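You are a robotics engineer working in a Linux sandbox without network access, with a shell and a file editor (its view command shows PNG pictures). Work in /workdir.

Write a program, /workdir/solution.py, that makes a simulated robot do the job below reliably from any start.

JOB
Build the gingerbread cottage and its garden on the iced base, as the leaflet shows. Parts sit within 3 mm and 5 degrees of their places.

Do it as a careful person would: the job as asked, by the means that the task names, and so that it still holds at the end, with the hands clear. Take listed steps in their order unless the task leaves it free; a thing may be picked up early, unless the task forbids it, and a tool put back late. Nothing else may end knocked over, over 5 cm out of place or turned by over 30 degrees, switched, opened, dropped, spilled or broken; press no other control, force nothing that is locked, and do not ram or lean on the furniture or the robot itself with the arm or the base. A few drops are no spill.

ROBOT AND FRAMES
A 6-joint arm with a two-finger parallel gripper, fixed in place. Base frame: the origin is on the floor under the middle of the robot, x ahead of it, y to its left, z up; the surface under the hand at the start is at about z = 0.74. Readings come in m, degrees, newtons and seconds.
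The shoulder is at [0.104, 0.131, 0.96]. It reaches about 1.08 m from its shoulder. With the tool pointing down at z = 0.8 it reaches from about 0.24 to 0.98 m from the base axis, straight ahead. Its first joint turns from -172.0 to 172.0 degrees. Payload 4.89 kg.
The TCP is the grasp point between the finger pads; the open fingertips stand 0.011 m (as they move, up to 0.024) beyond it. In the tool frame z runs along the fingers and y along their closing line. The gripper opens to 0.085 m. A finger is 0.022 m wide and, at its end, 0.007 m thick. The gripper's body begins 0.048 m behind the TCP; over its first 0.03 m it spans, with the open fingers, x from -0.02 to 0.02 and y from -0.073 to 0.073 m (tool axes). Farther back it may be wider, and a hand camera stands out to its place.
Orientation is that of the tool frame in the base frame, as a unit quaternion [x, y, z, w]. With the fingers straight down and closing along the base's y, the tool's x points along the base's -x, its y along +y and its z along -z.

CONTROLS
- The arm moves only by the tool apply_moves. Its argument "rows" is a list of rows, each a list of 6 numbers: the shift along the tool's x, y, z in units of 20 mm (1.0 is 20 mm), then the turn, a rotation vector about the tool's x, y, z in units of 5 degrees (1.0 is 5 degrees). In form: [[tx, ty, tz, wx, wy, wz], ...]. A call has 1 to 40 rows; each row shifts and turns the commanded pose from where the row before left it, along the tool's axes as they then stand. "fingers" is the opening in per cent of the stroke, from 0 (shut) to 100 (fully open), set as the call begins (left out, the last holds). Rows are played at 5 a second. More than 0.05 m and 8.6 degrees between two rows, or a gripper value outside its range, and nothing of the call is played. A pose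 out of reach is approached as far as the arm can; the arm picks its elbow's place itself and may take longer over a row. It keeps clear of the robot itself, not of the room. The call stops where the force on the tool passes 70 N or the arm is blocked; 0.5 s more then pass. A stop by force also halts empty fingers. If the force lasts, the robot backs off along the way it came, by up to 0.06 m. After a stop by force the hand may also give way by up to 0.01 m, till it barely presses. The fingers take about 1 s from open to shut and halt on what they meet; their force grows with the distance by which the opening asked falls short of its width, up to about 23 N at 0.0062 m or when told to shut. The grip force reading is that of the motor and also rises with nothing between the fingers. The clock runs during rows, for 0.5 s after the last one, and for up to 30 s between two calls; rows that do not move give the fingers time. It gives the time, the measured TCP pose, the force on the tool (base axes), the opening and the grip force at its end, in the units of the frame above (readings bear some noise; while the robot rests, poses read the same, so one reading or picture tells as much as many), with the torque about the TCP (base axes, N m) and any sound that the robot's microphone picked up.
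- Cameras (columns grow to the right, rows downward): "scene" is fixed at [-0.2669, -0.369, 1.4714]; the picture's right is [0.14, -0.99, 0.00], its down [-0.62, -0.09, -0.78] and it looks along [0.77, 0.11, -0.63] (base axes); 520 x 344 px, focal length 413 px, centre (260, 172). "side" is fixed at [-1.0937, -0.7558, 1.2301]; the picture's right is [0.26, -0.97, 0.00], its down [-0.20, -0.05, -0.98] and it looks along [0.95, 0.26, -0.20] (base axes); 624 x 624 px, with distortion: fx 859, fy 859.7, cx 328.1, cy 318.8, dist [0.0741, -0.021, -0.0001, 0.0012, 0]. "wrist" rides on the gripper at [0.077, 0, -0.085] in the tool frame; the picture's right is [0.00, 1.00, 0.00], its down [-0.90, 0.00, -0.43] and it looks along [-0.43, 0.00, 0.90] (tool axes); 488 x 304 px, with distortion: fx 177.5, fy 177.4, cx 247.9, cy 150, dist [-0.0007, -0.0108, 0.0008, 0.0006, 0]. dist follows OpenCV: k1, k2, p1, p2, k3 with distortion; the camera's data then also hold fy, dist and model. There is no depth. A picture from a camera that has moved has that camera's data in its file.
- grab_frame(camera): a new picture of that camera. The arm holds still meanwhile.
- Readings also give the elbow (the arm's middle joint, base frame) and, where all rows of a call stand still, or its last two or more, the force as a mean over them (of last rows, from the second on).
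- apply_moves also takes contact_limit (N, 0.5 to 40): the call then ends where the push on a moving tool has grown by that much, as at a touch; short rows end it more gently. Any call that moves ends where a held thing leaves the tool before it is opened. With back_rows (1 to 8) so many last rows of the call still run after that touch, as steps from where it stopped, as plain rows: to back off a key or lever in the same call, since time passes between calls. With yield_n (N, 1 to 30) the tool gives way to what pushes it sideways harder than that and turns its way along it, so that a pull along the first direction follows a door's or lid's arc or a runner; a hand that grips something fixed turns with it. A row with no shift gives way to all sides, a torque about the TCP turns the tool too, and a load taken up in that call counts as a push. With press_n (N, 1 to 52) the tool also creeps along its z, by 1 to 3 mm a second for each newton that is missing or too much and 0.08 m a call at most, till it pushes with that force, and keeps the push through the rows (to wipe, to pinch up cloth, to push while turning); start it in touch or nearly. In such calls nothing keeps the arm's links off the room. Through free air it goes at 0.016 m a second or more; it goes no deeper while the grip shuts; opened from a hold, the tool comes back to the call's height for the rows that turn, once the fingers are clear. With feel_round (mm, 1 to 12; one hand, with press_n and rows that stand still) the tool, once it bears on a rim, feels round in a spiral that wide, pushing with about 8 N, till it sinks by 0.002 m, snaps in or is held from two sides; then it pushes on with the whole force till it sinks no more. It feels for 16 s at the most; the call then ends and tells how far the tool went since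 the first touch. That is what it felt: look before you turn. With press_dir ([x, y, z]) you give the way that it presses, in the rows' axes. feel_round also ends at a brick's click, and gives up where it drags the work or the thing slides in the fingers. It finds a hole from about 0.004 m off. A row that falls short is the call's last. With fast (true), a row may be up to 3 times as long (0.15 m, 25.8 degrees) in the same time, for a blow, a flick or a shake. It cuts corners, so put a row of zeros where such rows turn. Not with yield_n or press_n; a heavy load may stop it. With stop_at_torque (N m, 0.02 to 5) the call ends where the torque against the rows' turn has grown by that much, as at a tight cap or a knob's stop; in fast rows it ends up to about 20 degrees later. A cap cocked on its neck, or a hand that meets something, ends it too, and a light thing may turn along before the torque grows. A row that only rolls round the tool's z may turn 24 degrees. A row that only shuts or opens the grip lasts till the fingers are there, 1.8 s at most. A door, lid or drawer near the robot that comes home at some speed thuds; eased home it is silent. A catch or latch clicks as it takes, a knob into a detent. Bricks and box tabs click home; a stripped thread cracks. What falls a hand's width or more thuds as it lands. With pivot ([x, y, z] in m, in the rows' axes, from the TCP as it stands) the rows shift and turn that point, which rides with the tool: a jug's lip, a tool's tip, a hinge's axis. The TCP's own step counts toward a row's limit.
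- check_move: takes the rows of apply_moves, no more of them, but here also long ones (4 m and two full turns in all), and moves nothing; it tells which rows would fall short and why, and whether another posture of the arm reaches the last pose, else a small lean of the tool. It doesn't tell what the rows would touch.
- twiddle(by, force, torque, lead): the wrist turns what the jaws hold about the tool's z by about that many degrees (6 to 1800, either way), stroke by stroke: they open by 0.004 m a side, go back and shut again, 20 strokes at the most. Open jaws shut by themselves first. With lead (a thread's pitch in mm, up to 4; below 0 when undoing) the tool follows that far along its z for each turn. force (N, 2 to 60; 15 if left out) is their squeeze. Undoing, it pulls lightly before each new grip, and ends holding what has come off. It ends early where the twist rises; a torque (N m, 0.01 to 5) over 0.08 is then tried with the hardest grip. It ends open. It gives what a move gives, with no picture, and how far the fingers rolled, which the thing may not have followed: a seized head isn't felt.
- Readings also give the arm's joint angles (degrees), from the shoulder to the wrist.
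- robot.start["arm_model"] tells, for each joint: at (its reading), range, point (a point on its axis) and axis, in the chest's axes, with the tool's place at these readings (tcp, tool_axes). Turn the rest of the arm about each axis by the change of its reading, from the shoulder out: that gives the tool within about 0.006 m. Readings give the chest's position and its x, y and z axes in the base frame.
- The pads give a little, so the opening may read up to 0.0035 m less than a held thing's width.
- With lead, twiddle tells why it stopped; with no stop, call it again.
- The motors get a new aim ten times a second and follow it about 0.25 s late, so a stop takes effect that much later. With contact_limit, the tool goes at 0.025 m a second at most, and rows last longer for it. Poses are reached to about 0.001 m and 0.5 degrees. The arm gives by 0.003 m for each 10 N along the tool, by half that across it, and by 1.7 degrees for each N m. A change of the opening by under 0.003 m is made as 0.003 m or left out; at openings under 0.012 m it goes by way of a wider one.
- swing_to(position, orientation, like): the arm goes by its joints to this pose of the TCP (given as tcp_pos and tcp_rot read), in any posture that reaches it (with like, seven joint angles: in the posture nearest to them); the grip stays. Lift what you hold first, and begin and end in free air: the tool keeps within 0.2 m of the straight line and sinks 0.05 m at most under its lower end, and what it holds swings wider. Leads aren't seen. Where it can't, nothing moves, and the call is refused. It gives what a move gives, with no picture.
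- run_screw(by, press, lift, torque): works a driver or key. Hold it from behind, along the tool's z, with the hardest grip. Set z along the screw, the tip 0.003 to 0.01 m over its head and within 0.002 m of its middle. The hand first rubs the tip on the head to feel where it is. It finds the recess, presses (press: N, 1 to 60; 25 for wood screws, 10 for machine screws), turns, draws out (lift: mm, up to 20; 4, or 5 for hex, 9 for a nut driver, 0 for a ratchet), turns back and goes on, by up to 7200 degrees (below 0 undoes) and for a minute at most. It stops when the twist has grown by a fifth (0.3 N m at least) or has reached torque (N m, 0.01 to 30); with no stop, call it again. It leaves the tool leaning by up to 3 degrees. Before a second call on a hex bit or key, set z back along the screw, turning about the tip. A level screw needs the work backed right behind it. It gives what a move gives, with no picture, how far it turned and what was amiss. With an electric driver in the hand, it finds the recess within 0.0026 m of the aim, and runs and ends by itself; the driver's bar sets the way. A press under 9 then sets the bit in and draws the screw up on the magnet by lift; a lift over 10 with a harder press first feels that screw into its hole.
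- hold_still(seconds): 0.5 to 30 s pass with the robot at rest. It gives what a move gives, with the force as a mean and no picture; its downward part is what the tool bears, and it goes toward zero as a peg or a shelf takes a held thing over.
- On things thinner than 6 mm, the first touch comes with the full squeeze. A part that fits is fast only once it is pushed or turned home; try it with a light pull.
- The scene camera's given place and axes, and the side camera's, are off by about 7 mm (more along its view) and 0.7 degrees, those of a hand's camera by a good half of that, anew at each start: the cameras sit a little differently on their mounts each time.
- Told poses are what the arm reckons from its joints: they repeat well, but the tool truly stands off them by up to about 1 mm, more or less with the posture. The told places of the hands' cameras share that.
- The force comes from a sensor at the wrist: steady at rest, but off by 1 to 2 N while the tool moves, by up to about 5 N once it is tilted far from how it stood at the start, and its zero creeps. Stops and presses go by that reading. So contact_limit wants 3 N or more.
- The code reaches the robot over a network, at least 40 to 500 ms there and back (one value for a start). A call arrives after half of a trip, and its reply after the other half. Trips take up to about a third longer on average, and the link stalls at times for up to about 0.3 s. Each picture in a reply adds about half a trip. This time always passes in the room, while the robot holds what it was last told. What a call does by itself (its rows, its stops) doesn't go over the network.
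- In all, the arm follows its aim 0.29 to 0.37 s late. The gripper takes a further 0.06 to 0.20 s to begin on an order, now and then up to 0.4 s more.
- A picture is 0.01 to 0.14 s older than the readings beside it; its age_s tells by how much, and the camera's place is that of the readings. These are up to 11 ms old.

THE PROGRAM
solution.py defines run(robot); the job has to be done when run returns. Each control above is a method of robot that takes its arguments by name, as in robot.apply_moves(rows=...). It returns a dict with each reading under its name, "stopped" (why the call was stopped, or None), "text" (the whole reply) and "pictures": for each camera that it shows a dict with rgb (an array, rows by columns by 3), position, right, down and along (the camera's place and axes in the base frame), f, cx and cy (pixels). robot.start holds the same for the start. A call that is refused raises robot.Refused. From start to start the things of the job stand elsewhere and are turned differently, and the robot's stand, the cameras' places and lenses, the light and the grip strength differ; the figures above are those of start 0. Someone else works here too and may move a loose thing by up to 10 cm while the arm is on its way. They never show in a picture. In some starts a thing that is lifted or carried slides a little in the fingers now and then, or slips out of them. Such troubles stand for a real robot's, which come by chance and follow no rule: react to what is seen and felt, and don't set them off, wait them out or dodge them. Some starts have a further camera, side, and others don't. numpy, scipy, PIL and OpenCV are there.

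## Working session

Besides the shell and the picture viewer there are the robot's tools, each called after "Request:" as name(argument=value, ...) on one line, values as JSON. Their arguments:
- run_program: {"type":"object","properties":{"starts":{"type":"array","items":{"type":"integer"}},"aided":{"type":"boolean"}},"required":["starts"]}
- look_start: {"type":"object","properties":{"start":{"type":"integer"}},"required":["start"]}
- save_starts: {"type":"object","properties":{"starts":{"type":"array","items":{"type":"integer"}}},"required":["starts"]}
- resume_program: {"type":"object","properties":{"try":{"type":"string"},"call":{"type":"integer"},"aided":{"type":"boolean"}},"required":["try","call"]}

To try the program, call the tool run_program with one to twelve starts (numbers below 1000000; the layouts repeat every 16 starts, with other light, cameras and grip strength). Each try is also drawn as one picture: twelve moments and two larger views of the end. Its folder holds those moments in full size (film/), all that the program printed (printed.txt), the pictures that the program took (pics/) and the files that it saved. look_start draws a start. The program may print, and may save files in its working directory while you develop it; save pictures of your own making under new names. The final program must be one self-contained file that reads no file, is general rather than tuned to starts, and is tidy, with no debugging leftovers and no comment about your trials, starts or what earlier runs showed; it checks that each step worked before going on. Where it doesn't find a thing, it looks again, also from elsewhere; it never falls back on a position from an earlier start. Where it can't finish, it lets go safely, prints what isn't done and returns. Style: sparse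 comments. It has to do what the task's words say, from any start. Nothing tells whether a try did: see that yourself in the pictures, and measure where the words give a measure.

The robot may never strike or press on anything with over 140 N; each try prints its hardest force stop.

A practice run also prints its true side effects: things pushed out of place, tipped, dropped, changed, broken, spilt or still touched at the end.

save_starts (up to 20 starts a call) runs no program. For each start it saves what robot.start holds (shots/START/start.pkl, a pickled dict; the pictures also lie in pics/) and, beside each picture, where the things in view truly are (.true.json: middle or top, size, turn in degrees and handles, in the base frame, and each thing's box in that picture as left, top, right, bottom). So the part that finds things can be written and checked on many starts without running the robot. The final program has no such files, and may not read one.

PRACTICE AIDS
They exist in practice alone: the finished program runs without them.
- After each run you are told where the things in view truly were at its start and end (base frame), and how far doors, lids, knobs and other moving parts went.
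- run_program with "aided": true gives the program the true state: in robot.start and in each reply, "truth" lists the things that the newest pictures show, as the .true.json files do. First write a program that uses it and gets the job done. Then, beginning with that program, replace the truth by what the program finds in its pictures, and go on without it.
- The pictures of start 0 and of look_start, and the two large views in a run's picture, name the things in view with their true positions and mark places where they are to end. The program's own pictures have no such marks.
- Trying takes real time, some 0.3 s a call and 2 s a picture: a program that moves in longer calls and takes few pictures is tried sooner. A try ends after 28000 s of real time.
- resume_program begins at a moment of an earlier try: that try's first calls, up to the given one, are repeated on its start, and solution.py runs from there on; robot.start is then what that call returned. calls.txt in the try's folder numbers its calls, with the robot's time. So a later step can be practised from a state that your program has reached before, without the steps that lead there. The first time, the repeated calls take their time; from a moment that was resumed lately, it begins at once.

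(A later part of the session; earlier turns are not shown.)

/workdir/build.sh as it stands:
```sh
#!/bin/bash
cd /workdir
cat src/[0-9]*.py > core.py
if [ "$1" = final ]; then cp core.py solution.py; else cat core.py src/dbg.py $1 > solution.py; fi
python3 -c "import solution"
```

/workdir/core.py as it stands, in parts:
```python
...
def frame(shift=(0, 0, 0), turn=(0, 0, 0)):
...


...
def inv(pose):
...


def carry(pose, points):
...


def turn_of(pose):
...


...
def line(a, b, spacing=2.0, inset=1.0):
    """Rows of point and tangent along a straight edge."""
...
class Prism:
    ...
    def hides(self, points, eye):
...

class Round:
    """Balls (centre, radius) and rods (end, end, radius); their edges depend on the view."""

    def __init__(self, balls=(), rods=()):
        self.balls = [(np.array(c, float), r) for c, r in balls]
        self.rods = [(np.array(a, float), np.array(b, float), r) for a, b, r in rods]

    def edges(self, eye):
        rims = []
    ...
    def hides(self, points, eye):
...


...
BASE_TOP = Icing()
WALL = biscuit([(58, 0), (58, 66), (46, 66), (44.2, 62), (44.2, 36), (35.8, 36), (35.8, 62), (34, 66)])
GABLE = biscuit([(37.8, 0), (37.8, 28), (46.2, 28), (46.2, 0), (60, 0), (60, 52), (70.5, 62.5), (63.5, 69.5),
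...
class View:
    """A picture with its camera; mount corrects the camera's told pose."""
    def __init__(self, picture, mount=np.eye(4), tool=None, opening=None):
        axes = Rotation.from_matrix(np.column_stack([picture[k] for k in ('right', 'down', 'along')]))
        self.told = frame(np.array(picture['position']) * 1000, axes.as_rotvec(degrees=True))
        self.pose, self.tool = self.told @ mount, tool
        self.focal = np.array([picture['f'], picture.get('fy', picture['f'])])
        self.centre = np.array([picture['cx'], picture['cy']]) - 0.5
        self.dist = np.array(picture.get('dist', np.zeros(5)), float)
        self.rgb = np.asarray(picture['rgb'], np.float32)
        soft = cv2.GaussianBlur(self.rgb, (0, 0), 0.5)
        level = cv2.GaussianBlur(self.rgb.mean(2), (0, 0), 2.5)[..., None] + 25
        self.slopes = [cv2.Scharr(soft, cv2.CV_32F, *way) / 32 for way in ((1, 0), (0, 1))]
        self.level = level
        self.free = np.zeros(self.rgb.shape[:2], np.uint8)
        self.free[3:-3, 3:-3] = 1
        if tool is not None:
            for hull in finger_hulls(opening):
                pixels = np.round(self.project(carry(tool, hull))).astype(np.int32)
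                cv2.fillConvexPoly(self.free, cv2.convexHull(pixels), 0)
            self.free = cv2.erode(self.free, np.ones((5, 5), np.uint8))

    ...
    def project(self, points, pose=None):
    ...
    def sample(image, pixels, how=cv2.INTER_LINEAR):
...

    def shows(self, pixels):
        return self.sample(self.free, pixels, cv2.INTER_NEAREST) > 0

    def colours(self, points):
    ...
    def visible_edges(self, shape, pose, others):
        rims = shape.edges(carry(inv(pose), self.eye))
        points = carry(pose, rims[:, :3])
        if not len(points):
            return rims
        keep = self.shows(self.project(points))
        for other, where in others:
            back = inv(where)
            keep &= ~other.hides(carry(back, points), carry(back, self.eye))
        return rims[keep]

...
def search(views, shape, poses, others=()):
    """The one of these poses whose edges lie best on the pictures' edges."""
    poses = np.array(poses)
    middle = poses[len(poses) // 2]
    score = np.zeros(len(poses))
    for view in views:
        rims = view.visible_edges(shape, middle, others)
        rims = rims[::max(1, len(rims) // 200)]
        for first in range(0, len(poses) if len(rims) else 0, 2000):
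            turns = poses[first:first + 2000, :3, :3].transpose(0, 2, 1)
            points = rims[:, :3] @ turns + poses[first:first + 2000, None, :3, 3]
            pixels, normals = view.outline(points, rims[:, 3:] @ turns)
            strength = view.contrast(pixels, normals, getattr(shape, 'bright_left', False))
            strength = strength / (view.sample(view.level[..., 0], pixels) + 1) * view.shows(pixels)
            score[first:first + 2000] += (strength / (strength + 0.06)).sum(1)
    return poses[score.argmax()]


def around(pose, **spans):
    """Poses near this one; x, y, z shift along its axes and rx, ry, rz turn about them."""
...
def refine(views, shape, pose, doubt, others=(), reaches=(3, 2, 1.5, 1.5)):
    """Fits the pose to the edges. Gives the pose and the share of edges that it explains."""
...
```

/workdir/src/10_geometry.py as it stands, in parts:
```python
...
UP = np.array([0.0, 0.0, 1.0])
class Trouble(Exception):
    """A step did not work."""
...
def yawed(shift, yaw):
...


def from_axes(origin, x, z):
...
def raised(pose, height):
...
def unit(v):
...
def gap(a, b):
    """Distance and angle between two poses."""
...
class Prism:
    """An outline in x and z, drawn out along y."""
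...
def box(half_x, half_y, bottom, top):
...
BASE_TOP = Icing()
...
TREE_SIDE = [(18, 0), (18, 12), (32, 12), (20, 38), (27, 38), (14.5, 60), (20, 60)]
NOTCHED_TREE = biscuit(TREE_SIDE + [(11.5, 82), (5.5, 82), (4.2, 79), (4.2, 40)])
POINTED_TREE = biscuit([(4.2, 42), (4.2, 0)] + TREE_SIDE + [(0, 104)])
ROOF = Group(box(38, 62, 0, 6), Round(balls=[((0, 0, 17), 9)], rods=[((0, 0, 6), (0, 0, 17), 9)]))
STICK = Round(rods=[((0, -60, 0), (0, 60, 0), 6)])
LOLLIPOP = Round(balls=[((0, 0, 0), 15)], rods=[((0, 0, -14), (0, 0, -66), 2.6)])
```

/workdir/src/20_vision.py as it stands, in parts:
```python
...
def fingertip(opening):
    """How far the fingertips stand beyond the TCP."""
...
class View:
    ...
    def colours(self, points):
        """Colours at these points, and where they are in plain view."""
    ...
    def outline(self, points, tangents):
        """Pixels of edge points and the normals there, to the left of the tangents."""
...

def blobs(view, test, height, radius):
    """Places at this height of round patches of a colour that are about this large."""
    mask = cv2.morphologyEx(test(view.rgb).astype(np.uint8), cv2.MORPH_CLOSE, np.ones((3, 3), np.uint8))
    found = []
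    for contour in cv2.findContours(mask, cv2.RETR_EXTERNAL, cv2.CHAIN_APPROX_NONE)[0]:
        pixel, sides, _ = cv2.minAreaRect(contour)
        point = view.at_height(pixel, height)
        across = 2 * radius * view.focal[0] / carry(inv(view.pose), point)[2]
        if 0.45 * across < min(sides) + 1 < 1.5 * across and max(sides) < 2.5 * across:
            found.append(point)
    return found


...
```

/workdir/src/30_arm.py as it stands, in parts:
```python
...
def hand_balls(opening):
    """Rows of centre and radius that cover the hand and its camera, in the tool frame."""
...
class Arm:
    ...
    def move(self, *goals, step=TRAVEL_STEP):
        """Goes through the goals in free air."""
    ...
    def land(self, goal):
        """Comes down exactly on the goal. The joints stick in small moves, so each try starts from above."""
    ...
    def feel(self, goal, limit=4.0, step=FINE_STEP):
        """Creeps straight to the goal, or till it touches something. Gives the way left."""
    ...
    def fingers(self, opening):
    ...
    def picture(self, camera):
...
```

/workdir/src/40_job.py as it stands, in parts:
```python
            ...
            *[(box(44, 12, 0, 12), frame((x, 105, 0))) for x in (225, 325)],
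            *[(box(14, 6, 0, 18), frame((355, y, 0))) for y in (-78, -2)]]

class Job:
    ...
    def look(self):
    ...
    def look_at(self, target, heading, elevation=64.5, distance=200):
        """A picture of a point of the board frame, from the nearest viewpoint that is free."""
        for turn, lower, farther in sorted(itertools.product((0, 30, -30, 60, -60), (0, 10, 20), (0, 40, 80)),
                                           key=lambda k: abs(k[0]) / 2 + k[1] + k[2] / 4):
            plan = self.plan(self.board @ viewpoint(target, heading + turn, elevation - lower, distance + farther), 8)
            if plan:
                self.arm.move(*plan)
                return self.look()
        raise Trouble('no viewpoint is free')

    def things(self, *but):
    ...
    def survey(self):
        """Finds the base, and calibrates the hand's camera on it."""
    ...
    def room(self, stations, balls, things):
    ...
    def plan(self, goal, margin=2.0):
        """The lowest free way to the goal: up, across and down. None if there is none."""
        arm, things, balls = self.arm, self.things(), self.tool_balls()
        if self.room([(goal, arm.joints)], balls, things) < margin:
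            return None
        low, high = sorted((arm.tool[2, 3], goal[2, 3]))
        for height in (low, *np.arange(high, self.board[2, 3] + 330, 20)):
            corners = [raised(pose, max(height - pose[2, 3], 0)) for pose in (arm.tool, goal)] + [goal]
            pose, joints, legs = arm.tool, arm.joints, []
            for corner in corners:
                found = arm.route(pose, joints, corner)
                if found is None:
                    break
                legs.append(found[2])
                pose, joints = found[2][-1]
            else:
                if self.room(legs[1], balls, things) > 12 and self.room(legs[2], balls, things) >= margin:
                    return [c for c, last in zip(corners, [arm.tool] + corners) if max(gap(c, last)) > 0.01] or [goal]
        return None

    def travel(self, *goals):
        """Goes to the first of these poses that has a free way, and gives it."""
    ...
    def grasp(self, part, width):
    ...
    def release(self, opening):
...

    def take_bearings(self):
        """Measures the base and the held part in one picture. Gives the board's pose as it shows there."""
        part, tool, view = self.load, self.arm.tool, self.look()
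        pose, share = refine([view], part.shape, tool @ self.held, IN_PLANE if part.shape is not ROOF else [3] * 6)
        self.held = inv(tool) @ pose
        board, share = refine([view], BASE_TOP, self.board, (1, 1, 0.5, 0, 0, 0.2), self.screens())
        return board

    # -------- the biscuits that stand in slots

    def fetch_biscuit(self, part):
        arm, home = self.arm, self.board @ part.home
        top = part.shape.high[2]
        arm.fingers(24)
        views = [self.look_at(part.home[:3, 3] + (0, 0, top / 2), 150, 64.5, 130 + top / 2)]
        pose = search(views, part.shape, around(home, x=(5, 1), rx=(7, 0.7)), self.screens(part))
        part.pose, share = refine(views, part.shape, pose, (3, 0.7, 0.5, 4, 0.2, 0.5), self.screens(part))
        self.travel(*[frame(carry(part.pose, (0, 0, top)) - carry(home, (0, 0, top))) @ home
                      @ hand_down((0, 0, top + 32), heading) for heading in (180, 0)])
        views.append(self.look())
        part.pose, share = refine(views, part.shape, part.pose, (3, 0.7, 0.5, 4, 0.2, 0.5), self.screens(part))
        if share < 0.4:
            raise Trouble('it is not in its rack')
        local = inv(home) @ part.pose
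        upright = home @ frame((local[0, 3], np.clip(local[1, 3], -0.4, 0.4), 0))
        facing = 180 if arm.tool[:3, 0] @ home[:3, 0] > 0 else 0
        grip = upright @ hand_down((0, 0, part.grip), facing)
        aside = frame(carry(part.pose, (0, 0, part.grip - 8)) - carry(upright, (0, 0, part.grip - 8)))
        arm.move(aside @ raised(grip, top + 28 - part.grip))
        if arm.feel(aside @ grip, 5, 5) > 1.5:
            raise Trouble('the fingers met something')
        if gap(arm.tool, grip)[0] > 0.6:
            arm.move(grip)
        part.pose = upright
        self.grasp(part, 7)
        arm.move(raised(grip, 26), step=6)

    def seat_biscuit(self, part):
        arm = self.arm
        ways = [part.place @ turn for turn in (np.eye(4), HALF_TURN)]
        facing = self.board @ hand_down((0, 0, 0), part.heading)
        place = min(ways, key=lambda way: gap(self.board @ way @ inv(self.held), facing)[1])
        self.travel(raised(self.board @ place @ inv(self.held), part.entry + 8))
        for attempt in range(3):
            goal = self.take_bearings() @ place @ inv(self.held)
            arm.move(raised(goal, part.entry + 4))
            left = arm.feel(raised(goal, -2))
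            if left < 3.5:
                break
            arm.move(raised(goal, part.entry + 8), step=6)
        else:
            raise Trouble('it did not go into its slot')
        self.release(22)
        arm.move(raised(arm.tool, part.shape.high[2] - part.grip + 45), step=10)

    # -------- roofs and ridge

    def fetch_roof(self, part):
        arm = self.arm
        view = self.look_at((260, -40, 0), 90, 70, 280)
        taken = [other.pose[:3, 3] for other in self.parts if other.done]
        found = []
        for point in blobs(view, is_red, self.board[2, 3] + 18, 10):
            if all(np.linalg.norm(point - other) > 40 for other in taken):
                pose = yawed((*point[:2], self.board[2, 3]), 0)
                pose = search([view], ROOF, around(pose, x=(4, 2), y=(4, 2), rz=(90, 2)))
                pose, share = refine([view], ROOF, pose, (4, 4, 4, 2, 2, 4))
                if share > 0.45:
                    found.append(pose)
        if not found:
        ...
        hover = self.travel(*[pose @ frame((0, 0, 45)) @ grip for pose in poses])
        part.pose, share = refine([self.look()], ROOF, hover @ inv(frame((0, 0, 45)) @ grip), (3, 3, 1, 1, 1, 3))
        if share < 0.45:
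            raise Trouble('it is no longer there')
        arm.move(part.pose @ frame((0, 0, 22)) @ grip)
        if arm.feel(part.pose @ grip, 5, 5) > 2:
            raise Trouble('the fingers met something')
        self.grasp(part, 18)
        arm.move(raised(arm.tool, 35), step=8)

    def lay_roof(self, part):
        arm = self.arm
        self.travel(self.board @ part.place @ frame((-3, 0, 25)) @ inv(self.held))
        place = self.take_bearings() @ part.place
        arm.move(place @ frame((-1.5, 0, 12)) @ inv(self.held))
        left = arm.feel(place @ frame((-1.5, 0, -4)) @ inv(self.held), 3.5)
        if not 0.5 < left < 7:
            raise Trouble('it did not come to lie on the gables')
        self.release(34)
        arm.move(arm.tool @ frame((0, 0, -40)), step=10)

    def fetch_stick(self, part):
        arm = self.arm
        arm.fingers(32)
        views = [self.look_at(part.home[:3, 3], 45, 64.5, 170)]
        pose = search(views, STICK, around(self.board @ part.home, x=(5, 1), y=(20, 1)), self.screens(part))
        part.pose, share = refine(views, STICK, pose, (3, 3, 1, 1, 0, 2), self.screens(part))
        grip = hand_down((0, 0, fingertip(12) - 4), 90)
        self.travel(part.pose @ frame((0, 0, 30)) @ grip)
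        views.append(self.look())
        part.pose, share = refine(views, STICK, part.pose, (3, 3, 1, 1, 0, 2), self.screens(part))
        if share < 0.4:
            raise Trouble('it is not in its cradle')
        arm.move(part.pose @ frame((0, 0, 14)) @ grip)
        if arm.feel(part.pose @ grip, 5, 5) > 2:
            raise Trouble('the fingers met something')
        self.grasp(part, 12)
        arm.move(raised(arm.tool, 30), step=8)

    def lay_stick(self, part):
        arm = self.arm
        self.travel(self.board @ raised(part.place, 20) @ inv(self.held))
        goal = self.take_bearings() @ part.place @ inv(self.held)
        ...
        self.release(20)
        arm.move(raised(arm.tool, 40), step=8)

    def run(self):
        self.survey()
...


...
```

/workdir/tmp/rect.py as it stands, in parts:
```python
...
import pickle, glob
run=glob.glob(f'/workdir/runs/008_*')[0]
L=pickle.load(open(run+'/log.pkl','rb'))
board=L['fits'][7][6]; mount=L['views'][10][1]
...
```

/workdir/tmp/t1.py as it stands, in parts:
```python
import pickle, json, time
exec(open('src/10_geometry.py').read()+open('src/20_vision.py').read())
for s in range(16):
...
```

View /workdir/tmp/a.png

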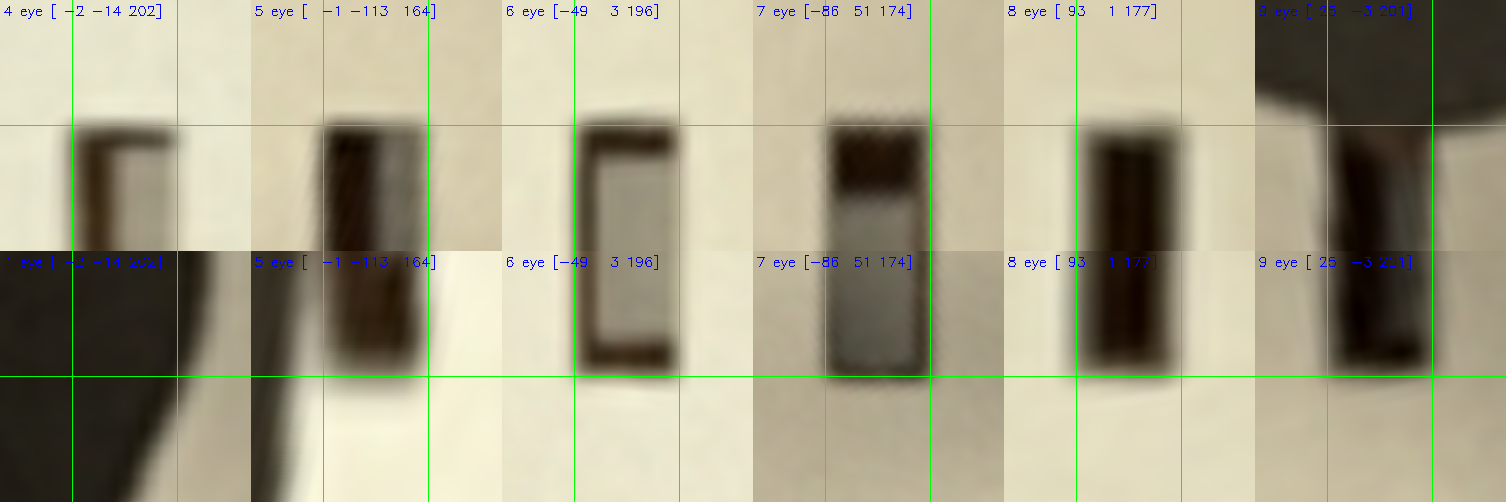

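```bash
cd /workdir && cat > tmp/imp.py <<'E'
import sys; sys.path.insert(0,'/workdir')
from core import *
import pickle, glob
run=glob.glob(f'/workdir/runs/008_*')[0]
L=pickle.load(open(run+'/log.pkl','rb'))
f=L['fits'][9]; v=View(*L['views'][12]); held=inv(v.tool)@f[2]
print(np.round(held,2), carry(inv(f[2]),v.eye))
import matplotlib; matplotlib.use('Agg'); import matplotlib.pyplot as plt
fig,ax=plt.subplots(5,1,figsize=(16,12))
for a,n in zip(ax,(12,13,22,26,32)):
    v=View(*L['views'][n]); pose=v.tool@held
    px=v.project(carry(pose,[(x,0,z) for x,z in WALL.outline]))
    rows=np.arange(70,275,0.25); col=np.polyval(np.polyfit(px[:,1],px[:,0],1),rows)
    P=np.stack([col[:,None]+np.array([-1,0,1]),rows[:,None]+np.zeros(3)],-1)
    c=View.sample(v.rgb,P,cv2.INTER_CUBIC).mean(1)
    for k in range(3): a.plot(rows,c[:,k],'rgb'[k])
    for (x,z),p in zip(WALL.outline,px): a.axvline(p[1],color='k',lw=.5); a.text(p[1],5+z*2,'%g,%g'%(x,z),fontsize=7)
    a.set_title(n)
plt.tight_layout(); plt.savefig('tmp/a.png')
E
python3 tmp/imp.py
```

```text
[[ 1.000e+00  0.000e+00 -0.000e+00  1.000e-01]
 [ 0.000e+00 -1.000e+00 -0.000e+00  4.000e-02]
 [-0.000e+00  0.000e+00 -1.000e+00  6.651e+01]
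 [ 0.000e+00  0.000e+00  0.000e+00  1.000e+00]] [ 77.03120892  -1.65528483 152.38645424]Traceback (most recent call last):
  File "/workdir/tmp/imp.py", line 8, in <module>
    import matplotlib; matplotlib.use('Agg'); import matplotlib.pyplot as plt
    ^^^^^^^^^^^^^^^^^
ModuleNotFoundError: No module named 'matplotlib'
```

```bash
cd /workdir && cat > tmp/imp.py <<'E'
import sys; sys.path.insert(0,'/workdir')
from core import *
import pickle, glob
run=glob.glob(f'/workdir/runs/008_*')[0]
L=pickle.load(open(run+'/log.pkl','rb'))
f=L['fits'][9]; v=View(*L['views'][12]); held=inv(v.tool)@f[2]
ims=[]
for n in (12,13,22,26,32):
    im=np.full((220,1640,3),255,'u1')
    v=View(*L['views'][n]); pose=v.tool@held
    px=v.project(carry(pose,[(x,0,z) for x,z in WALL.outline]))
    rows=np.arange(70,275,0.125); col=np.polyval(np.polyfit(px[:,1],px[:,0],1),rows)
    P=np.stack([col[:,None]+np.array([-1,0,1]),rows[:,None]+np.zeros(3)],-1)
    c=View.sample(v.rgb,P,cv2.INTER_CUBIC).mean(1)
    for k in range(3): cv2.polylines(im,[np.column_stack([np.arange(len(c)),219-c[:,k]*.85]).astype(np.int32)],False,[(0,0,255),(0,160,0),(255,0,0)][k])
    for (x,z),p in zip(WALL.outline,px):
        u=int((p[1]-70)*8); cv2.line(im,(u,0),(u,219),(0,0,0),1); cv2.putText(im,'%g,%g'%(x,z),(u+2,int(210-z*2.9+ (12 if abs(x) in (44.2,35.8) else 0))),0,0.35,(0,0,0))
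    ims.append(im)
cv2.imwrite('tmp/a.png',np.vstack(ims))
E
python3 tmp/imp.py
```

```text
(no output)
```

View /workdir/tmp/a.png

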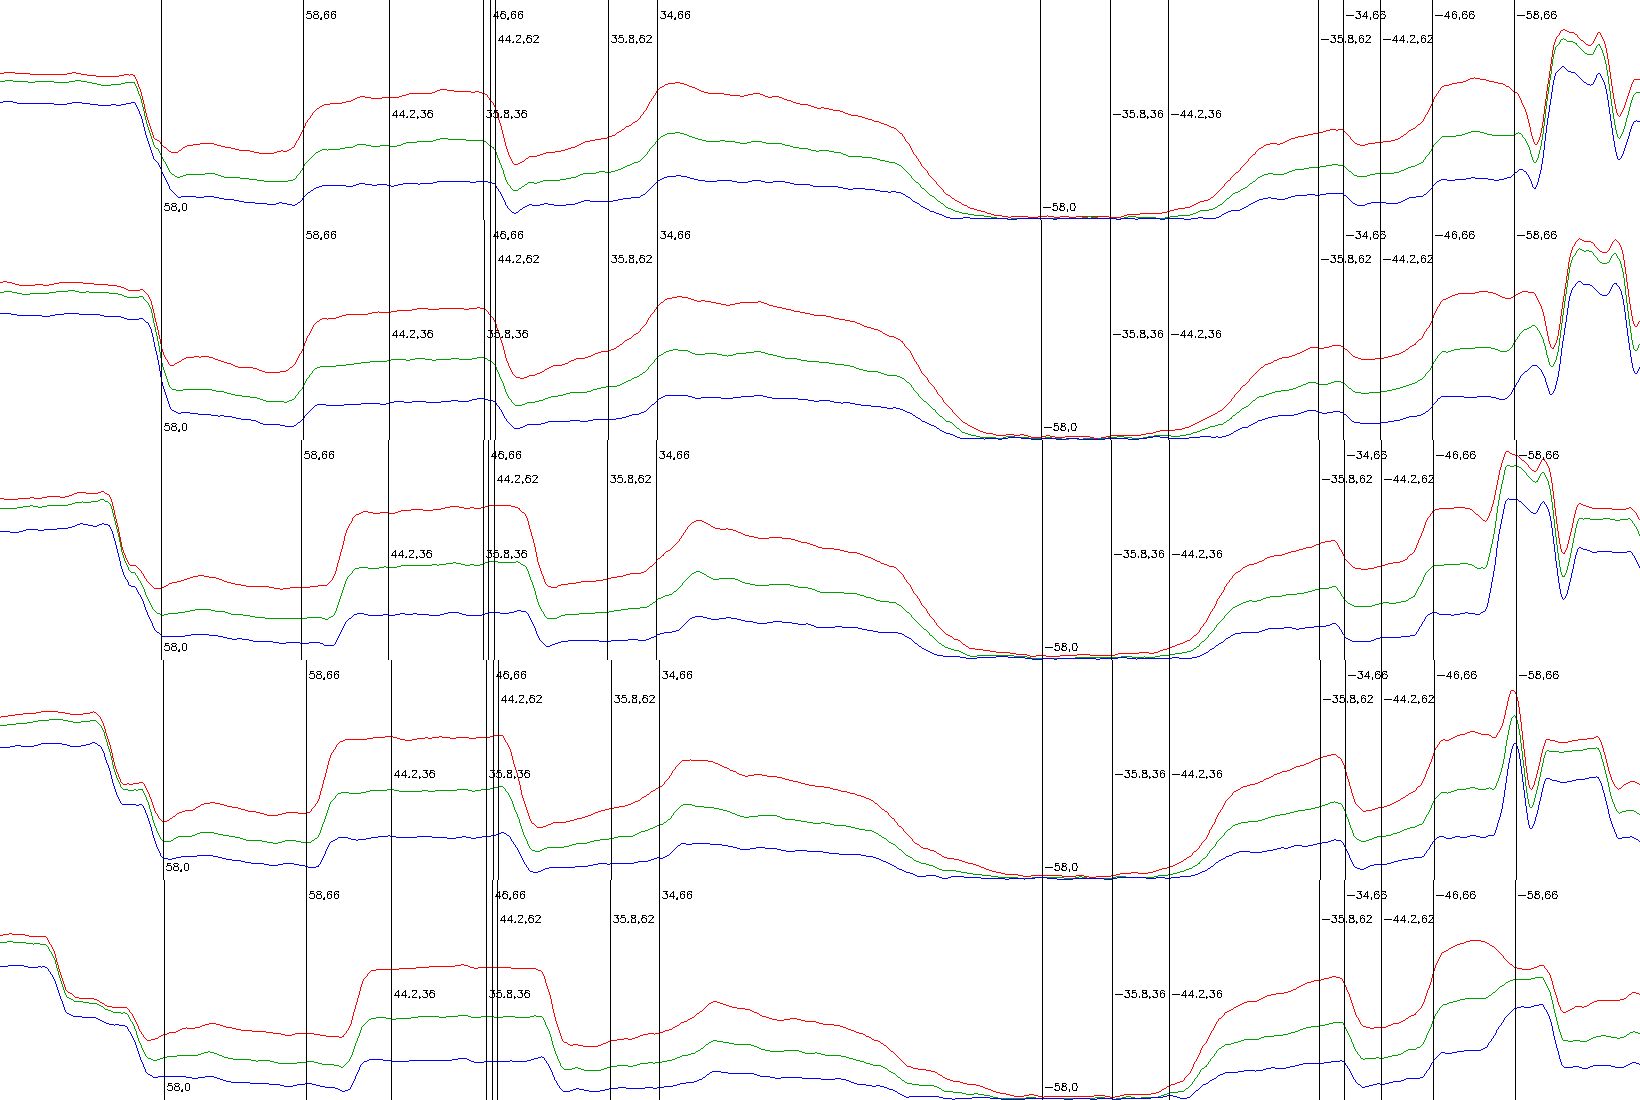

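```bash
cd /workdir && python3 - <<'E'
s=open('src/10_geometry.py').read()
s=s.replace("(46, 66), (44.2, 62), (44.2, 36), (35.8, 36), (35.8, 62), (34, 66)]","(46.2, 66), (44.2, 64), (44.2, 36), (35.8, 36), (35.8, 64), (33.8, 66)]")
s=s.replace('''class Round:''','''class Rungs:
    """The short edges across a biscuit's rim. They show even between the fingers that hold it."""
    in_hand = True

    def __init__(self, prism):
        self.prism = prism
        self.rims = np.array([(x, y, z, 0, 1, 0) for x, z in prism.outline for y in (-1.5, -0.5, 0.5, 1.5)])

    def edges(self, eye):
        return self.rims[~self.prism.hides(self.rims[:, :3], eye)]


class Round:''')
open('src/10_geometry.py','w').write(s)
s=open('src/20_vision.py').read()
s=s.replace("        keep = self.shows(self.project(points))\n","        keep = self.shows(self.project(points), shape)\n")
s=s.replace('''    def shows(self, pixels):
        return self.sample(self.free, pixels, cv2.INTER_NEAREST) > 0
''','''    def shows(self, pixels, shape=None):
        return self.sample(self.inside if hasattr(shape, 'in_hand') else self.free, pixels, cv2.INTER_NEAREST) > 0
''')
s=s.replace('''        self.free = np.zeros(self.rgb.shape[:2], np.uint8)
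        self.free[3:-3, 3:-3] = 1
''','''        self.inside = np.zeros(self.rgb.shape[:2], np.uint8)
        self.inside[3:-3, 3:-3] = 1
        self.free = self.inside.copy()
''')
s=s.replace("* view.shows(pixels)\n","* view.shows(pixels, shape)\n")
open('src/20_vision.py','w').write(s)
E
./build.sh; cat > tmp/imp.py <<'E'
import sys; sys.path.insert(0,'/workdir')
from core import *
import pickle, glob, time
run=glob.glob(f'/workdir/runs/008_*')[0]
L=pickle.load(open(run+'/log.pkl','rb'))
f=L['fits'][9]; v=View(*L['views'][12]); held=inv(v.tool)@f[2]
R=Rungs(WALL); grip=frame((0,0,55))
def fmt(p): return '%s %s'%(np.round(p[:3,3],2),np.round(turn_of(p),2))
for n in range(12,33):
    v=View(*L['views'][n]); pose=v.tool@held; t=time.time()
    p1,s1=refine([v],R,pose,(1,0,1,0,1,0),reaches=(1.5,1.5))
    p=search([v],R,around(pose@grip,x=(6,0.4),z=(6,0.6),ry=(9,0.6))@inv(grip))
    p2,s2=refine([v],R,p,(1,0,1,0,1,0),reaches=(1.5,1.5))
    p3,s3=refine([v],WALL,p2,(0,0.5,0,0.5,0,0.5),reaches=(2,1.5))
    print(n,'local',fmt(inv(pose)@p1),round(s1,2),'| search',fmt(inv(pose@grip)@p2@grip),round(s2,2),'foot',np.round((inv(pose)@p2)[0,3],2),'lat',np.round((inv(p2)@p3)[1,3],2),np.round(turn_of(inv(p2)@p3),2),round(s3,2),round(time.time()-t,2))
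E
python3 tmp/imp.py
```

```text
12 local [ 0.02  0.   -0.27] [-0.   -0.01  0.  ] 0.42 | search [ 1.03 -0.    0.97] [-0.   -0.76 -0.  ] 0.4 foot 1.76 lat -0.07 [0.04 0.   0.03] 0.59 0.18
13 local [0.25 0.   0.  ] [-0.   -0.24  0.  ] 0.57 | search [0.02 0.   0.  ] [-0.   -0.24  0.  ] 0.57 foot 0.25 lat -0.43 [ 0.14 -0.   -0.29] 0.77 0.17
14 local [-0.21  0.   -0.28] [-0.    0.24  0.  ] 0.57 | search [-0.31 -0.   -0.32] [-0.    0.02  0.  ] 0.7 foot -0.33 lat -0.17 [ 0.08  0.   -0.07] 0.88 0.16
15 local [ 0.01  0.   -0.23] [-0.   -0.18  0.  ] 0.57 | search [-0.25 -0.   -0.69] [-0.   -0.12  0.  ] 0.55 foot -0.14 lat -0.28 [ 0.13  0.   -0.26] 0.82 0.16
16 local [ 0.2   0.   -0.13] [-0.   -0.31  0.  ] 0.57 | search [-0.32 -0.   -0.08] [-0.   -0.61 -0.  ] 0.57 foot 0.27 lat -0.37 [ 0.38 -0.   -0.13] 0.73 0.16
17 local [-0.11  0.   -0.11] [-0.   -0.26  0.  ] 0.33 | search [-0.24  0.   -0.09] [-0.   -1.38  0.  ] 0.68 foot 1.08 lat -0.31 [ 0.24 -0.   -0.11] 0.87 0.16
18 local [ 0.   -0.   -0.09] [-0.   -0.09  0.  ] 0.07 | search [-5.85  0.   -0.57] [ 0.    8.91 -0.  ] 0.58 foot -14.37 lat -0.02 [ 0.04 -0.    0.06] 0.23 0.16
19 local [ 0.07  0.   -0.2 ] [ 0.   -0.13  0.  ] 0.15 | search [-0.89 -0.    0.15] [ 0.   -2.54 -0.  ] 0.42 foot 1.54 lat -0.31 [ 0.24  0.   -0.11] 0.9 0.16
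20 local [ 0.09  0.   -0.17] [ 0.   -0.12  0.  ] 0.23 | search [-0.51  0.    0.59] [-0.   -2.57  0.  ] 0.45 foot 1.95 lat -0.27 [ 0.2   0.   -0.14] 0.81 0.16
21 local [ 0.13 -0.   -0.12] [-0.    0.01  0.  ] 0.28 | search [-0.39  0.    1.1 ] [-0.   -3.19 -0.  ] 0.45 foot 2.67 lat -0.4 [ 0.04 -0.   -0.28] 0.88 0.17
22 local [-0.02 -0.    0.01] [-0.    0.03 -0.  ] 0.17 | search [-0.73  0.    0.07] [-0.  -2.9  0. ] 0.6 foot 2.06 lat -0.41 [ 0.08  0.   -0.29] 0.88 0.16
23 local [0. 0. 0.] [0. 0. 0.] 0.0 | search [-0.71  0.    0.11] [-0.   -2.95  0.  ] 0.55 foot 2.13 lat -0.48 [ 0.1   0.   -0.44] 0.87 0.16
24 local [0. 0. 0.] [0. 0. 0.] 0.0 | search [-0.74  0.   -0.13] [-0.  -2.6 -0. ] 0.62 foot 1.75 lat -0.06 [ 0.07  0.   -0.01] 0.3 0.17
25 local [0.05 0.   0.05] [-0.   0.2 -0. ] 0.3 | search [0.68 0.   1.56] [-0.   -3.44 -0.  ] 0.57 foot 3.98 lat -0.0 [0.13 0.   0.08] 0.25 0.16
26 local [-0.35  0.    0.26] [ 0.   -0.12  0.  ] 0.47 | search [-0.19 -0.    0.47] [-0.   -1.85  0.  ] 0.47 foot 1.58 lat -0.2 [ 0.    0.   -0.14] 0.58 0.16
27 local [ 0.09  0.   -0.18] [-0.   -0.16  0.  ] 0.25 | search [-0.38  0.    0.57] [-0.   -4.26  0.  ] 0.55 foot 3.7 lat -0.24 [ 0.15  0.   -0.2 ] 0.6 0.16
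28 local [ 0.07  0.   -0.15] [ 0.   -0.03  0.  ] 0.15 | search [-0.98  0.    0.71] [-0.   -6.05  0.  ] 0.65 foot 4.82 lat -0.35 [ 0.07 -0.   -0.23] 0.82 0.16
29 local [0. 0. 0.] [0. 0. 0.] 0.0 | search [-1.09 -0.    1.13] [-0.   -5.53  0.  ] 0.7 foot 4.21 lat -0.02 [0.14 0.   0.05] 0.31 0.16
30 local [0. 0. 0.] [0. 0. 0.] 0.0 | search [-0.3  -0.    2.42] [-0.   -5.89  0.  ] 0.72 foot 5.34 lat -0.2 [ 0.03  0.   -0.15] 0.57 0.17
31 local [-0.2   0.    0.33] [ 0.   -0.05 -0.  ] 0.25 | search [-0.6   0.    2.32] [-0.   -5.37 -0.  ] 0.68 foot 4.55 lat 0.03 [ 0.08 -0.    0.1 ] 0.36 0.16
32 local [ 0.17  0.   -0.3 ] [-0.    0.03  0.  ] 0.17 | search [-0.46  0.    2.19] [-0.   -4.18  0.  ] 0.62 foot 3.55 lat -0.06 [ 0.13  0.   -0.07] 0.65 0.16
```

```bash
cd /workdir && python3 - <<'E'
s=open('src/40_job.py').read()
a=s.index("    def take_bearings(self):")
b=s.index("    # -------- the biscuits that stand")
s=s[:a]+'''    def take_bearings(self):
        """Measures the base and the held part in one picture. Gives the board's pose as it shows there."""
        part, tool, view = self.load, self.arm.tool, self.look()
        doubt = (0, 0.5, 0, 0.5, 0, 0.5) if isinstance(part.shape, Prism) else (1, 1, 1, 1, 1, 1)
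        if part.shape is STICK:
            doubt = (1, 1, 1, 1, 0, 1)
        if part.shape is LOLLIPOP:
            doubt = (1, 1, 1, 2, 2, 0)
        pose, share = refine([view], part.shape, tool @ self.held, doubt)
        self.held = inv(tool) @ pose
        board, share = refine([view], BASE_TOP, self.board, (1, 1, 0.5, 0, 0, 0.2), self.screens())
        return board

'''+s[b:]
s=s.replace('''        if gap(arm.tool, grip)[0] > 0.6:
            arm.move(grip)
        part.pose = upright
        self.grasp(part, 7)
        arm.move(raised(grip, 26), step=6)
''','''        arm.move(grip)
        part.pose = upright
        self.grasp(part, 7)
        self.look()
        arm.move(raised(grip, 26), step=6)
        self.look()
''')
a=s.index("        for attempt in range(3):\n            goal = self.take_bearings() @ place")
b=s.index("    # -------- roofs and ridge")
s=s[:a]+'''        for attempt in range(3):
            seat = self.take_bearings() @ place
            goal = seat @ inv(self.held)
            if part.entry == 10:
                half = part.shape.outline[0, 0]
                tilt = np.degrees(np.arcsin(6.0 / (2 * half)))

                def corner_at(x, z, tilt):
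                    return seat @ frame((x, 0, z), (0, tilt, 0)) @ frame((-half, 0, 0)) @ inv(self.held)

                arm.land(corner_at(half - 2.5, 13, tilt))
                if arm.feel(corner_at(half - 2.5, 5.5, tilt), 4) == 0:
                    arm.move(corner_at(half + 1.5, 5.5, tilt), corner_at(half + 1.5, 5, 0), raised(goal, 4), step=1.5)
            else:
                arm.land(raised(goal, part.entry + 3))
            left = arm.feel(raised(goal, -2.5), 5)
            if left < 4:
                break
            arm.move(raised(goal, part.entry + 8), step=6)
        else:
            raise Trouble('it did not go into its slot')
        self.look()
        self.release(22)
        arm.move(raised(arm.aim, part.shape.high[2] - part.grip + 45), step=10)

'''+s[b:]
s=s.replace("arm.move(raised(arm.tool, 35), step=8)","self.look()\n        arm.move(raised(arm.aim, 35), step=8)\n        self.look()")
s=s.replace("arm.move(arm.tool @ frame((0, 0, -40)), step=10)","arm.move(arm.aim @ frame((0, 0, -40)), step=10)")
s=s.replace("arm.move(raised(arm.tool, 30), step=8)","self.look()\n        arm.move(raised(arm.aim, 30), step=8)\n        self.look()")
s=s.replace("arm.move(raised(arm.tool, 40), step=8)","arm.move(raised(arm.aim, 40), step=8)")
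s=s.replace("for pose in (arm.tool, goal)] + [goal]","for pose in (arm.aim, goal)] + [goal]").replace("zip(corners, [arm.tool] + corners)","zip(corners, [arm.aim] + corners)").replace("low, high = sorted((arm.tool[2, 3], goal[2, 3]))","low, high = sorted((arm.aim[2, 3], goal[2, 3]))")
a=s.index("    def run(self):")
s=s[:a]+'''    # -------- the lollipop

    def measure_lollipop(self, point):
        """The lollipop's pose from two close views of this place, or None."""
        height = self.board[2, 3]
        views, rays = [], []
        for heading in (45, 135):
            view = self.look_at(carry(inv(self.board), point), heading, 66, 170)
            seen = [p for p in blobs(view, is_orange, height + 12, 15) if np.linalg.norm(p - point) < 60]
            if not seen:
                return None
            point = min(seen, key=lambda p: np.linalg.norm(p - point))
            views.append(view)
        screens = self.screens(self.parts[-1])
        ball = search(views, BALL, around(frame(point), x=(8, 1), y=(8, 1), z=(24, 1.5)), screens)
        ball, share = refine(views, BALL, ball, (3, 3, 3, 0, 0, 0), screens)
        if share < 0.5:
            return None
        poses = np.array([ball @ yawed((0, 0, 0), yaw) @ frame(turn=(0, 90 - dip, 0))
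                          for yaw in range(0, 360, 2) for dip in range(-14, 27, 2)])
        pose = whitest(views, poses)
        pose, share = refine(views, LOLLIPOP, pose, (1, 1, 1, 3, 3, 0), screens)
        return pose if share > 0.5 else None

    def find_lollipop(self, part):
        height = self.board[2, 3]
        for target in ((-220, 0), (0, -120), (0, 140), (250, 0)):
            view = self.look_at((*target, 0), 90, 80, 300)
            for point in blobs(view, is_orange, height + 12, 15):
                part.pose = self.measure_lollipop(point)
                if part.pose is not None:
                    return
        raise Trouble('it was not found')

    def fetch_lollipop(self, part):
        arm = self.arm
        arm.fingers(44)
        self.find_lollipop(part)
        things, balls = self.things(part), hand_balls(44)
        level = from_axes(part.pose[:3, 3], UP, part.pose[:3, 2])
        for slant, roll in sorted(itertools.product((42, 34, 50, 26, 58, 66), (0, 12, -12, 24, -24)),
                                  key=lambda k: abs(k[0] - 42) + abs(k[1])):
            grip = level @ frame(turn=(0, 0, roll)) @ frame(turn=(0, slant, 0)) @ frame(turn=(180, 0, 0)) @ frame((2, 0, 8 - fingertip(30)))
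            hover = grip @ frame((0, 0, -45))
            if self.room([(grip, arm.joints)], balls, things) > 1.5 and self.plan(hover):
                break
        else:
            raise Trouble('no way is free')
        self.travel(hover)
        pose, share = refine([self.look()], LOLLIPOP, part.pose, (1, 1, 1, 1, 1, 0), self.screens(part))
        if share < 0.4:
            raise Trouble('it is no longer there')
        grip = frame(pose[:3, 3] - part.pose[:3, 3]) @ grip
        part.pose = pose
        arm.move(grip @ frame((0, 0, -22)))
        if arm.feel(grip, 4, 5) > 2:
            raise Trouble('the fingers met something')
        self.grasp(part, 30)
        self.look()
        arm.move(raised(arm.aim, 40), step=8)
        self.look()

    def plant_lollipop(self, part):
        arm = self.arm
        ways = [part.place @ yawed((0, 0, 0), yaw) for yaw in range(0, 360, 15)]
        ways.sort(key=lambda way: (way @ inv(self.held))[:3, 2] @ (1, 0, 0))
        things, balls = self.things(), hand_balls(44)
        ways = [way for way in ways if self.room([(self.board @ way @ inv(self.held), arm.joints)], balls, things) > 4]
        hover = self.travel(*[raised(self.board @ way @ inv(self.held), 20) for way in ways])
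        place = inv(self.board) @ raised(hover, -20) @ self.held
        for attempt in range(4):
            goal = self.take_bearings() @ place @ inv(self.held)
            arm.land(raised(goal, 13))
            self.look()
            left = arm.feel(raised(goal, -8), 3.5)
            self.look()
            if left < 12:
                break
            arm.move(raised(goal, 16), step=6)
        else:
            raise Trouble('it did not go into its hole')
        self.release(44)
        arm.move(arm.aim @ frame((0, 0, -45)), step=10)

    def run(self):
        self.survey()
        for part in self.parts:
            if part.shape is ROOF:
                self.fetch_roof(part)
                self.lay_roof(part)
            elif part.shape is STICK:
                self.fetch_stick(part)
                self.lay_stick(part)
            elif part.shape is LOLLIPOP:
                self.fetch_lollipop(part)
                self.plant_lollipop(part)
            else:
                self.fetch_biscuit(part)
                self.seat_biscuit(part)
            part.done = True
            view = self.look_at(carry(inv(self.board), part.pose[:3, 3]) + (0, 0, 30 * isinstance(part.shape, Prism)), 135, 55, 200)
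            refine([view], part.shape, part.pose, (2, 2, 2, 3, 3, 3), self.screens(part))


def run(robot):
    Job(robot).run()
'''
s=s.replace("*[(box(14, 6, 0, 18), frame((355, y, 0))) for y in (-78, -2)]]","*[(box(14, 6, 0, 18), frame((355, y, 0))) for y in (-78, -2)],\n            (Prism([(235, -10), (370, 270), (500, 270), (500, -10)], 600), yawed((0, 0, 0), 90))]")
open('src/40_job.py','w').write(s)

s=open('src/10_geometry.py').read()
s=s.replace("LOLLIPOP = Round(","BALL = Round(balls=[((0, 0, 0), 15)])\nLOLLIPOP = Round(")
s=s.replace("(5.5, 82), (4.2, 79)","(6.2, 82), (4.2, 80)")
open('src/10_geometry.py','w').write(s)

s=open('src/20_vision.py').read()
s=s.replace('''def blobs(''','''def is_orange(rgb):
    red, green, blue = np.moveaxis(rgb + 4, -1, 0)
    return (blue < 0.3 * red) & (green > 0.36 * red) & (green < 0.8 * red) & (red > 0.55 * np.percentile(red, 70))


def whitest(views, poses):
    """The one of these poses of the lollipop whose stick is most white beside its surroundings."""
    along = np.arange(-62, -18, 2.0)[:, None]
    score = np.zeros(len(poses))
    for view in views:
        middle = poses[:, None, :3, 3] + along * poses[:, None, :3, 2]
        aside = 5.5 * unit(np.cross(poses[:, None, :3, 2], middle - view.eye))
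        (on, seen), (left, _), (right, _) = (view.colours(middle + k * aside) for k in (0, -1, 1))
        lead = np.log((on.min(2) + 20) / (np.maximum(left.min(2), right.min(2)) + 20))
        score += (np.clip(lead, -0.1, 0.2) * seen).sum(1)
    return poses[score.argmax()]


def blobs(''')
open('src/20_vision.py','w').write(s)
E
./build.sh
```

```text
(no output)
```

Request:
run_program(starts=[7])

```text
start 7: the program ran to its end; ended at 424 s after 266 calls; force stops 0; side effects: cottage tree broken; cottage tree broken; cottage lolly is still touched; picture: runs/009_start7/film.png
truly, at the start (base frame, m): gingerbread wall middle [0.633, 0.003, 0.783], turned -135.0 degrees; gingerbread wall middle [0.682, -0.046, 0.783], turned -135.0 degrees; door gable middle [0.732, -0.096, 0.809], turned -135.0 degrees; window gable middle [0.781, -0.145, 0.809], turned -135.0 degrees; gingerbread roof middle [0.258, -0.385, 0.763], turned -45.0 degrees; gingerbread roof middle [0.329, -0.456, 0.763], turned -45.0 degrees; striped candy stick middle [0.212, -0.502, 0.77], turned -135.0 degrees; notched tree biscuit middle [0.406, -0.513, 0.791], turned -135.0 degrees; pointed tree biscuit middle [0.336, -0.583, 0.802], turned -135.0 degrees; orange lollipop middle [0.739, -0.249, 0.756], turned -112.0 degrees; iced cottage base middle [0.491, -0.279, 0.759], turned -135.0 degrees; grey biscuit board middle [0.491, -0.279, 0.755], turned -135.0 degrees; cottage leaflet middle [0.865, -0.396, 0.873], turned -147.0 degrees
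truly, at the end (base frame, m): gingerbread wall middle [0.546, -0.233, 0.791], turned 135.0 degrees; gingerbread wall middle [0.487, -0.292, 0.791], turned 135.0 degrees; door gable middle [0.488, -0.235, 0.827], turned -135.0 degrees; window gable middle [0.545, -0.291, 0.827], turned -135.0 degrees; gingerbread roof middle [0.542, -0.235, 0.867], turned 45.0 degrees; gingerbread roof middle [0.49, -0.289, 0.867], turned -135.0 degrees; striped candy stick middle [0.517, -0.263, 0.892], turned -135.0 degrees; notched tree biscuit middle [-3.355, 17.218, -59.959], turned -135.0 degrees; pointed tree biscuit middle [-2.648, 17.926, -59.948], turned 135.0 degrees; orange lollipop middle [0.473, -0.372, 0.817], turned 103.0 degrees; iced cottage base middle [0.491, -0.279, 0.759], turned -135.0 degrees; grey biscuit board middle [0.491, -0.279, 0.755], turned -135.0 degrees; cottage leaflet middle [0.865, -0.396, 0.873], turned -147.0 degrees
 moved [0.26, -0.32, 0.45] [0.47, -0.01, -0.0] at [-179.81, 135.73, 13.81] [36.1, 67.65, -47.5]
  landed off 0.54 mm 0.25 deg
  !! t=376.8 ['the forearm leant on something, up to 7 N']
  feel left 0.00 [-0.22 -0.18  0.07]  [-1.2  0.5  1.1] w 42.9
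  shut -> 27.9 [-1.13  0.55  1.06] 22.8
== plant_lollipop ['lollipop'] t=381 cpu 14
  landed off 1.01 mm 0.20 deg
  fit#58 LOLLIPOP views [77] share 0.43 moved [-0.01, -0.16, 0.03] [-0.38, 0.02, 0.0] at [82.41, 51.36, 93.6] [-0.27, 0.59, -179.95]
  fit#59 BASE_TOP views [77] share 0.00 moved [0.0, 0.0, 0.0] [0.0, 0.0, 0.0] at [0.0, 0.0, 0.0] [0.0, 0.0, 0.0]
  landed off 0.86 mm 0.08 deg
  landed off 1.06 mm 0.08 deg
  feel left 16.26 [-10.9   -0.22 -12.07] stop [-0.5 -0.6  0.4] w 27.9
  fit#60 LOLLIPOP views [80] share 0.53 moved [-0.32, -0.01, -0.16] [0.23, 1.4, -0.0] at [82.27, 51.94, 89.59] [2.31, -0.36, -179.95]
  fit#61 BASE_TOP views [80] share 0.97 moved [0.15, -0.13, -0.12] [0.0, 0.0, 0.05] at [0.15, -0.13, -0.12] [0.0, 0.0, 0.05]
  landed off 0.30 mm 0.29 deg
  feel left 16.21 [-11.04  -0.02 -11.88] stop [-0.5 -1.6  0.2] w 27.9
  landed off 0.52 mm 0.29 deg
  fit#62 LOLLIPOP views [83] share 0.50 moved [-0.24, 0.04, -0.28] [0.44, 0.87, 0.0] at [82.31, 51.68, 89.12] [1.35, -1.14, -179.96]
  fit#63 BASE_TOP views [83] share 0.93 moved [0.03, -0.32, -0.07] [0.0, 0.0, 0.05] at [0.03, -0.32, -0.07] [0.0, 0.0, 0.05]
  landed off 0.69 mm 0.11 deg
  feel left 15.46 [-10.54  -0.51 -11.31] stop [-1.5 -1.5  0.1] w 27.9
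  landed off 0.46 mm 0.11 deg
  fit#64 LOLLIPOP views [86] share 0.42 moved [-0.04, -0.0, 0.01] [0.22, 0.03, 0.0] at [82.21, 52.1, 90.18] [0.19, -0.38, -180.0]
  fit#65 BASE_TOP views [86] share 0.00 moved [0.0, 0.0, 0.0] [0.0, 0.0, 0.0] at [0.0, 0.0, 0.0] [0.0, 0.0, 0.0]
  landed off 0.50 mm 0.17 deg
  landed off 0.56 mm 0.17 deg
  landed off 0.66 mm 0.17 deg
  feel left 15.51 [-10.62  -0.17 -11.31] stop [-0.6 -1.5  0.5] w 27.9
  TROUBLE in plant_lollipop it did not go into its hole
Traceback (most recent call last):
  File "solution.py", line 1173, in run
    _run(robot)
    ~~~~^^^^^^^
  File "solution.py", line 1110, in run
    Job(robot).run()
    ~~~~~~~~~~~~~~^^
  File "solution.py", line 1100, in run
    self.plant_lollipop(part)
    ~~~~~~~~~~~~~~~~~~~^^^^^^
  File "solution.py", line 1149, in g
    r = f(self, *a, **k)
  File "solution.py", line 1085, in plant_lollipop
    raise Trouble('it did not go into its hole')
<run_path>.Trouble: it did not go into its hole

END t=424 cpu 15 views 89
```

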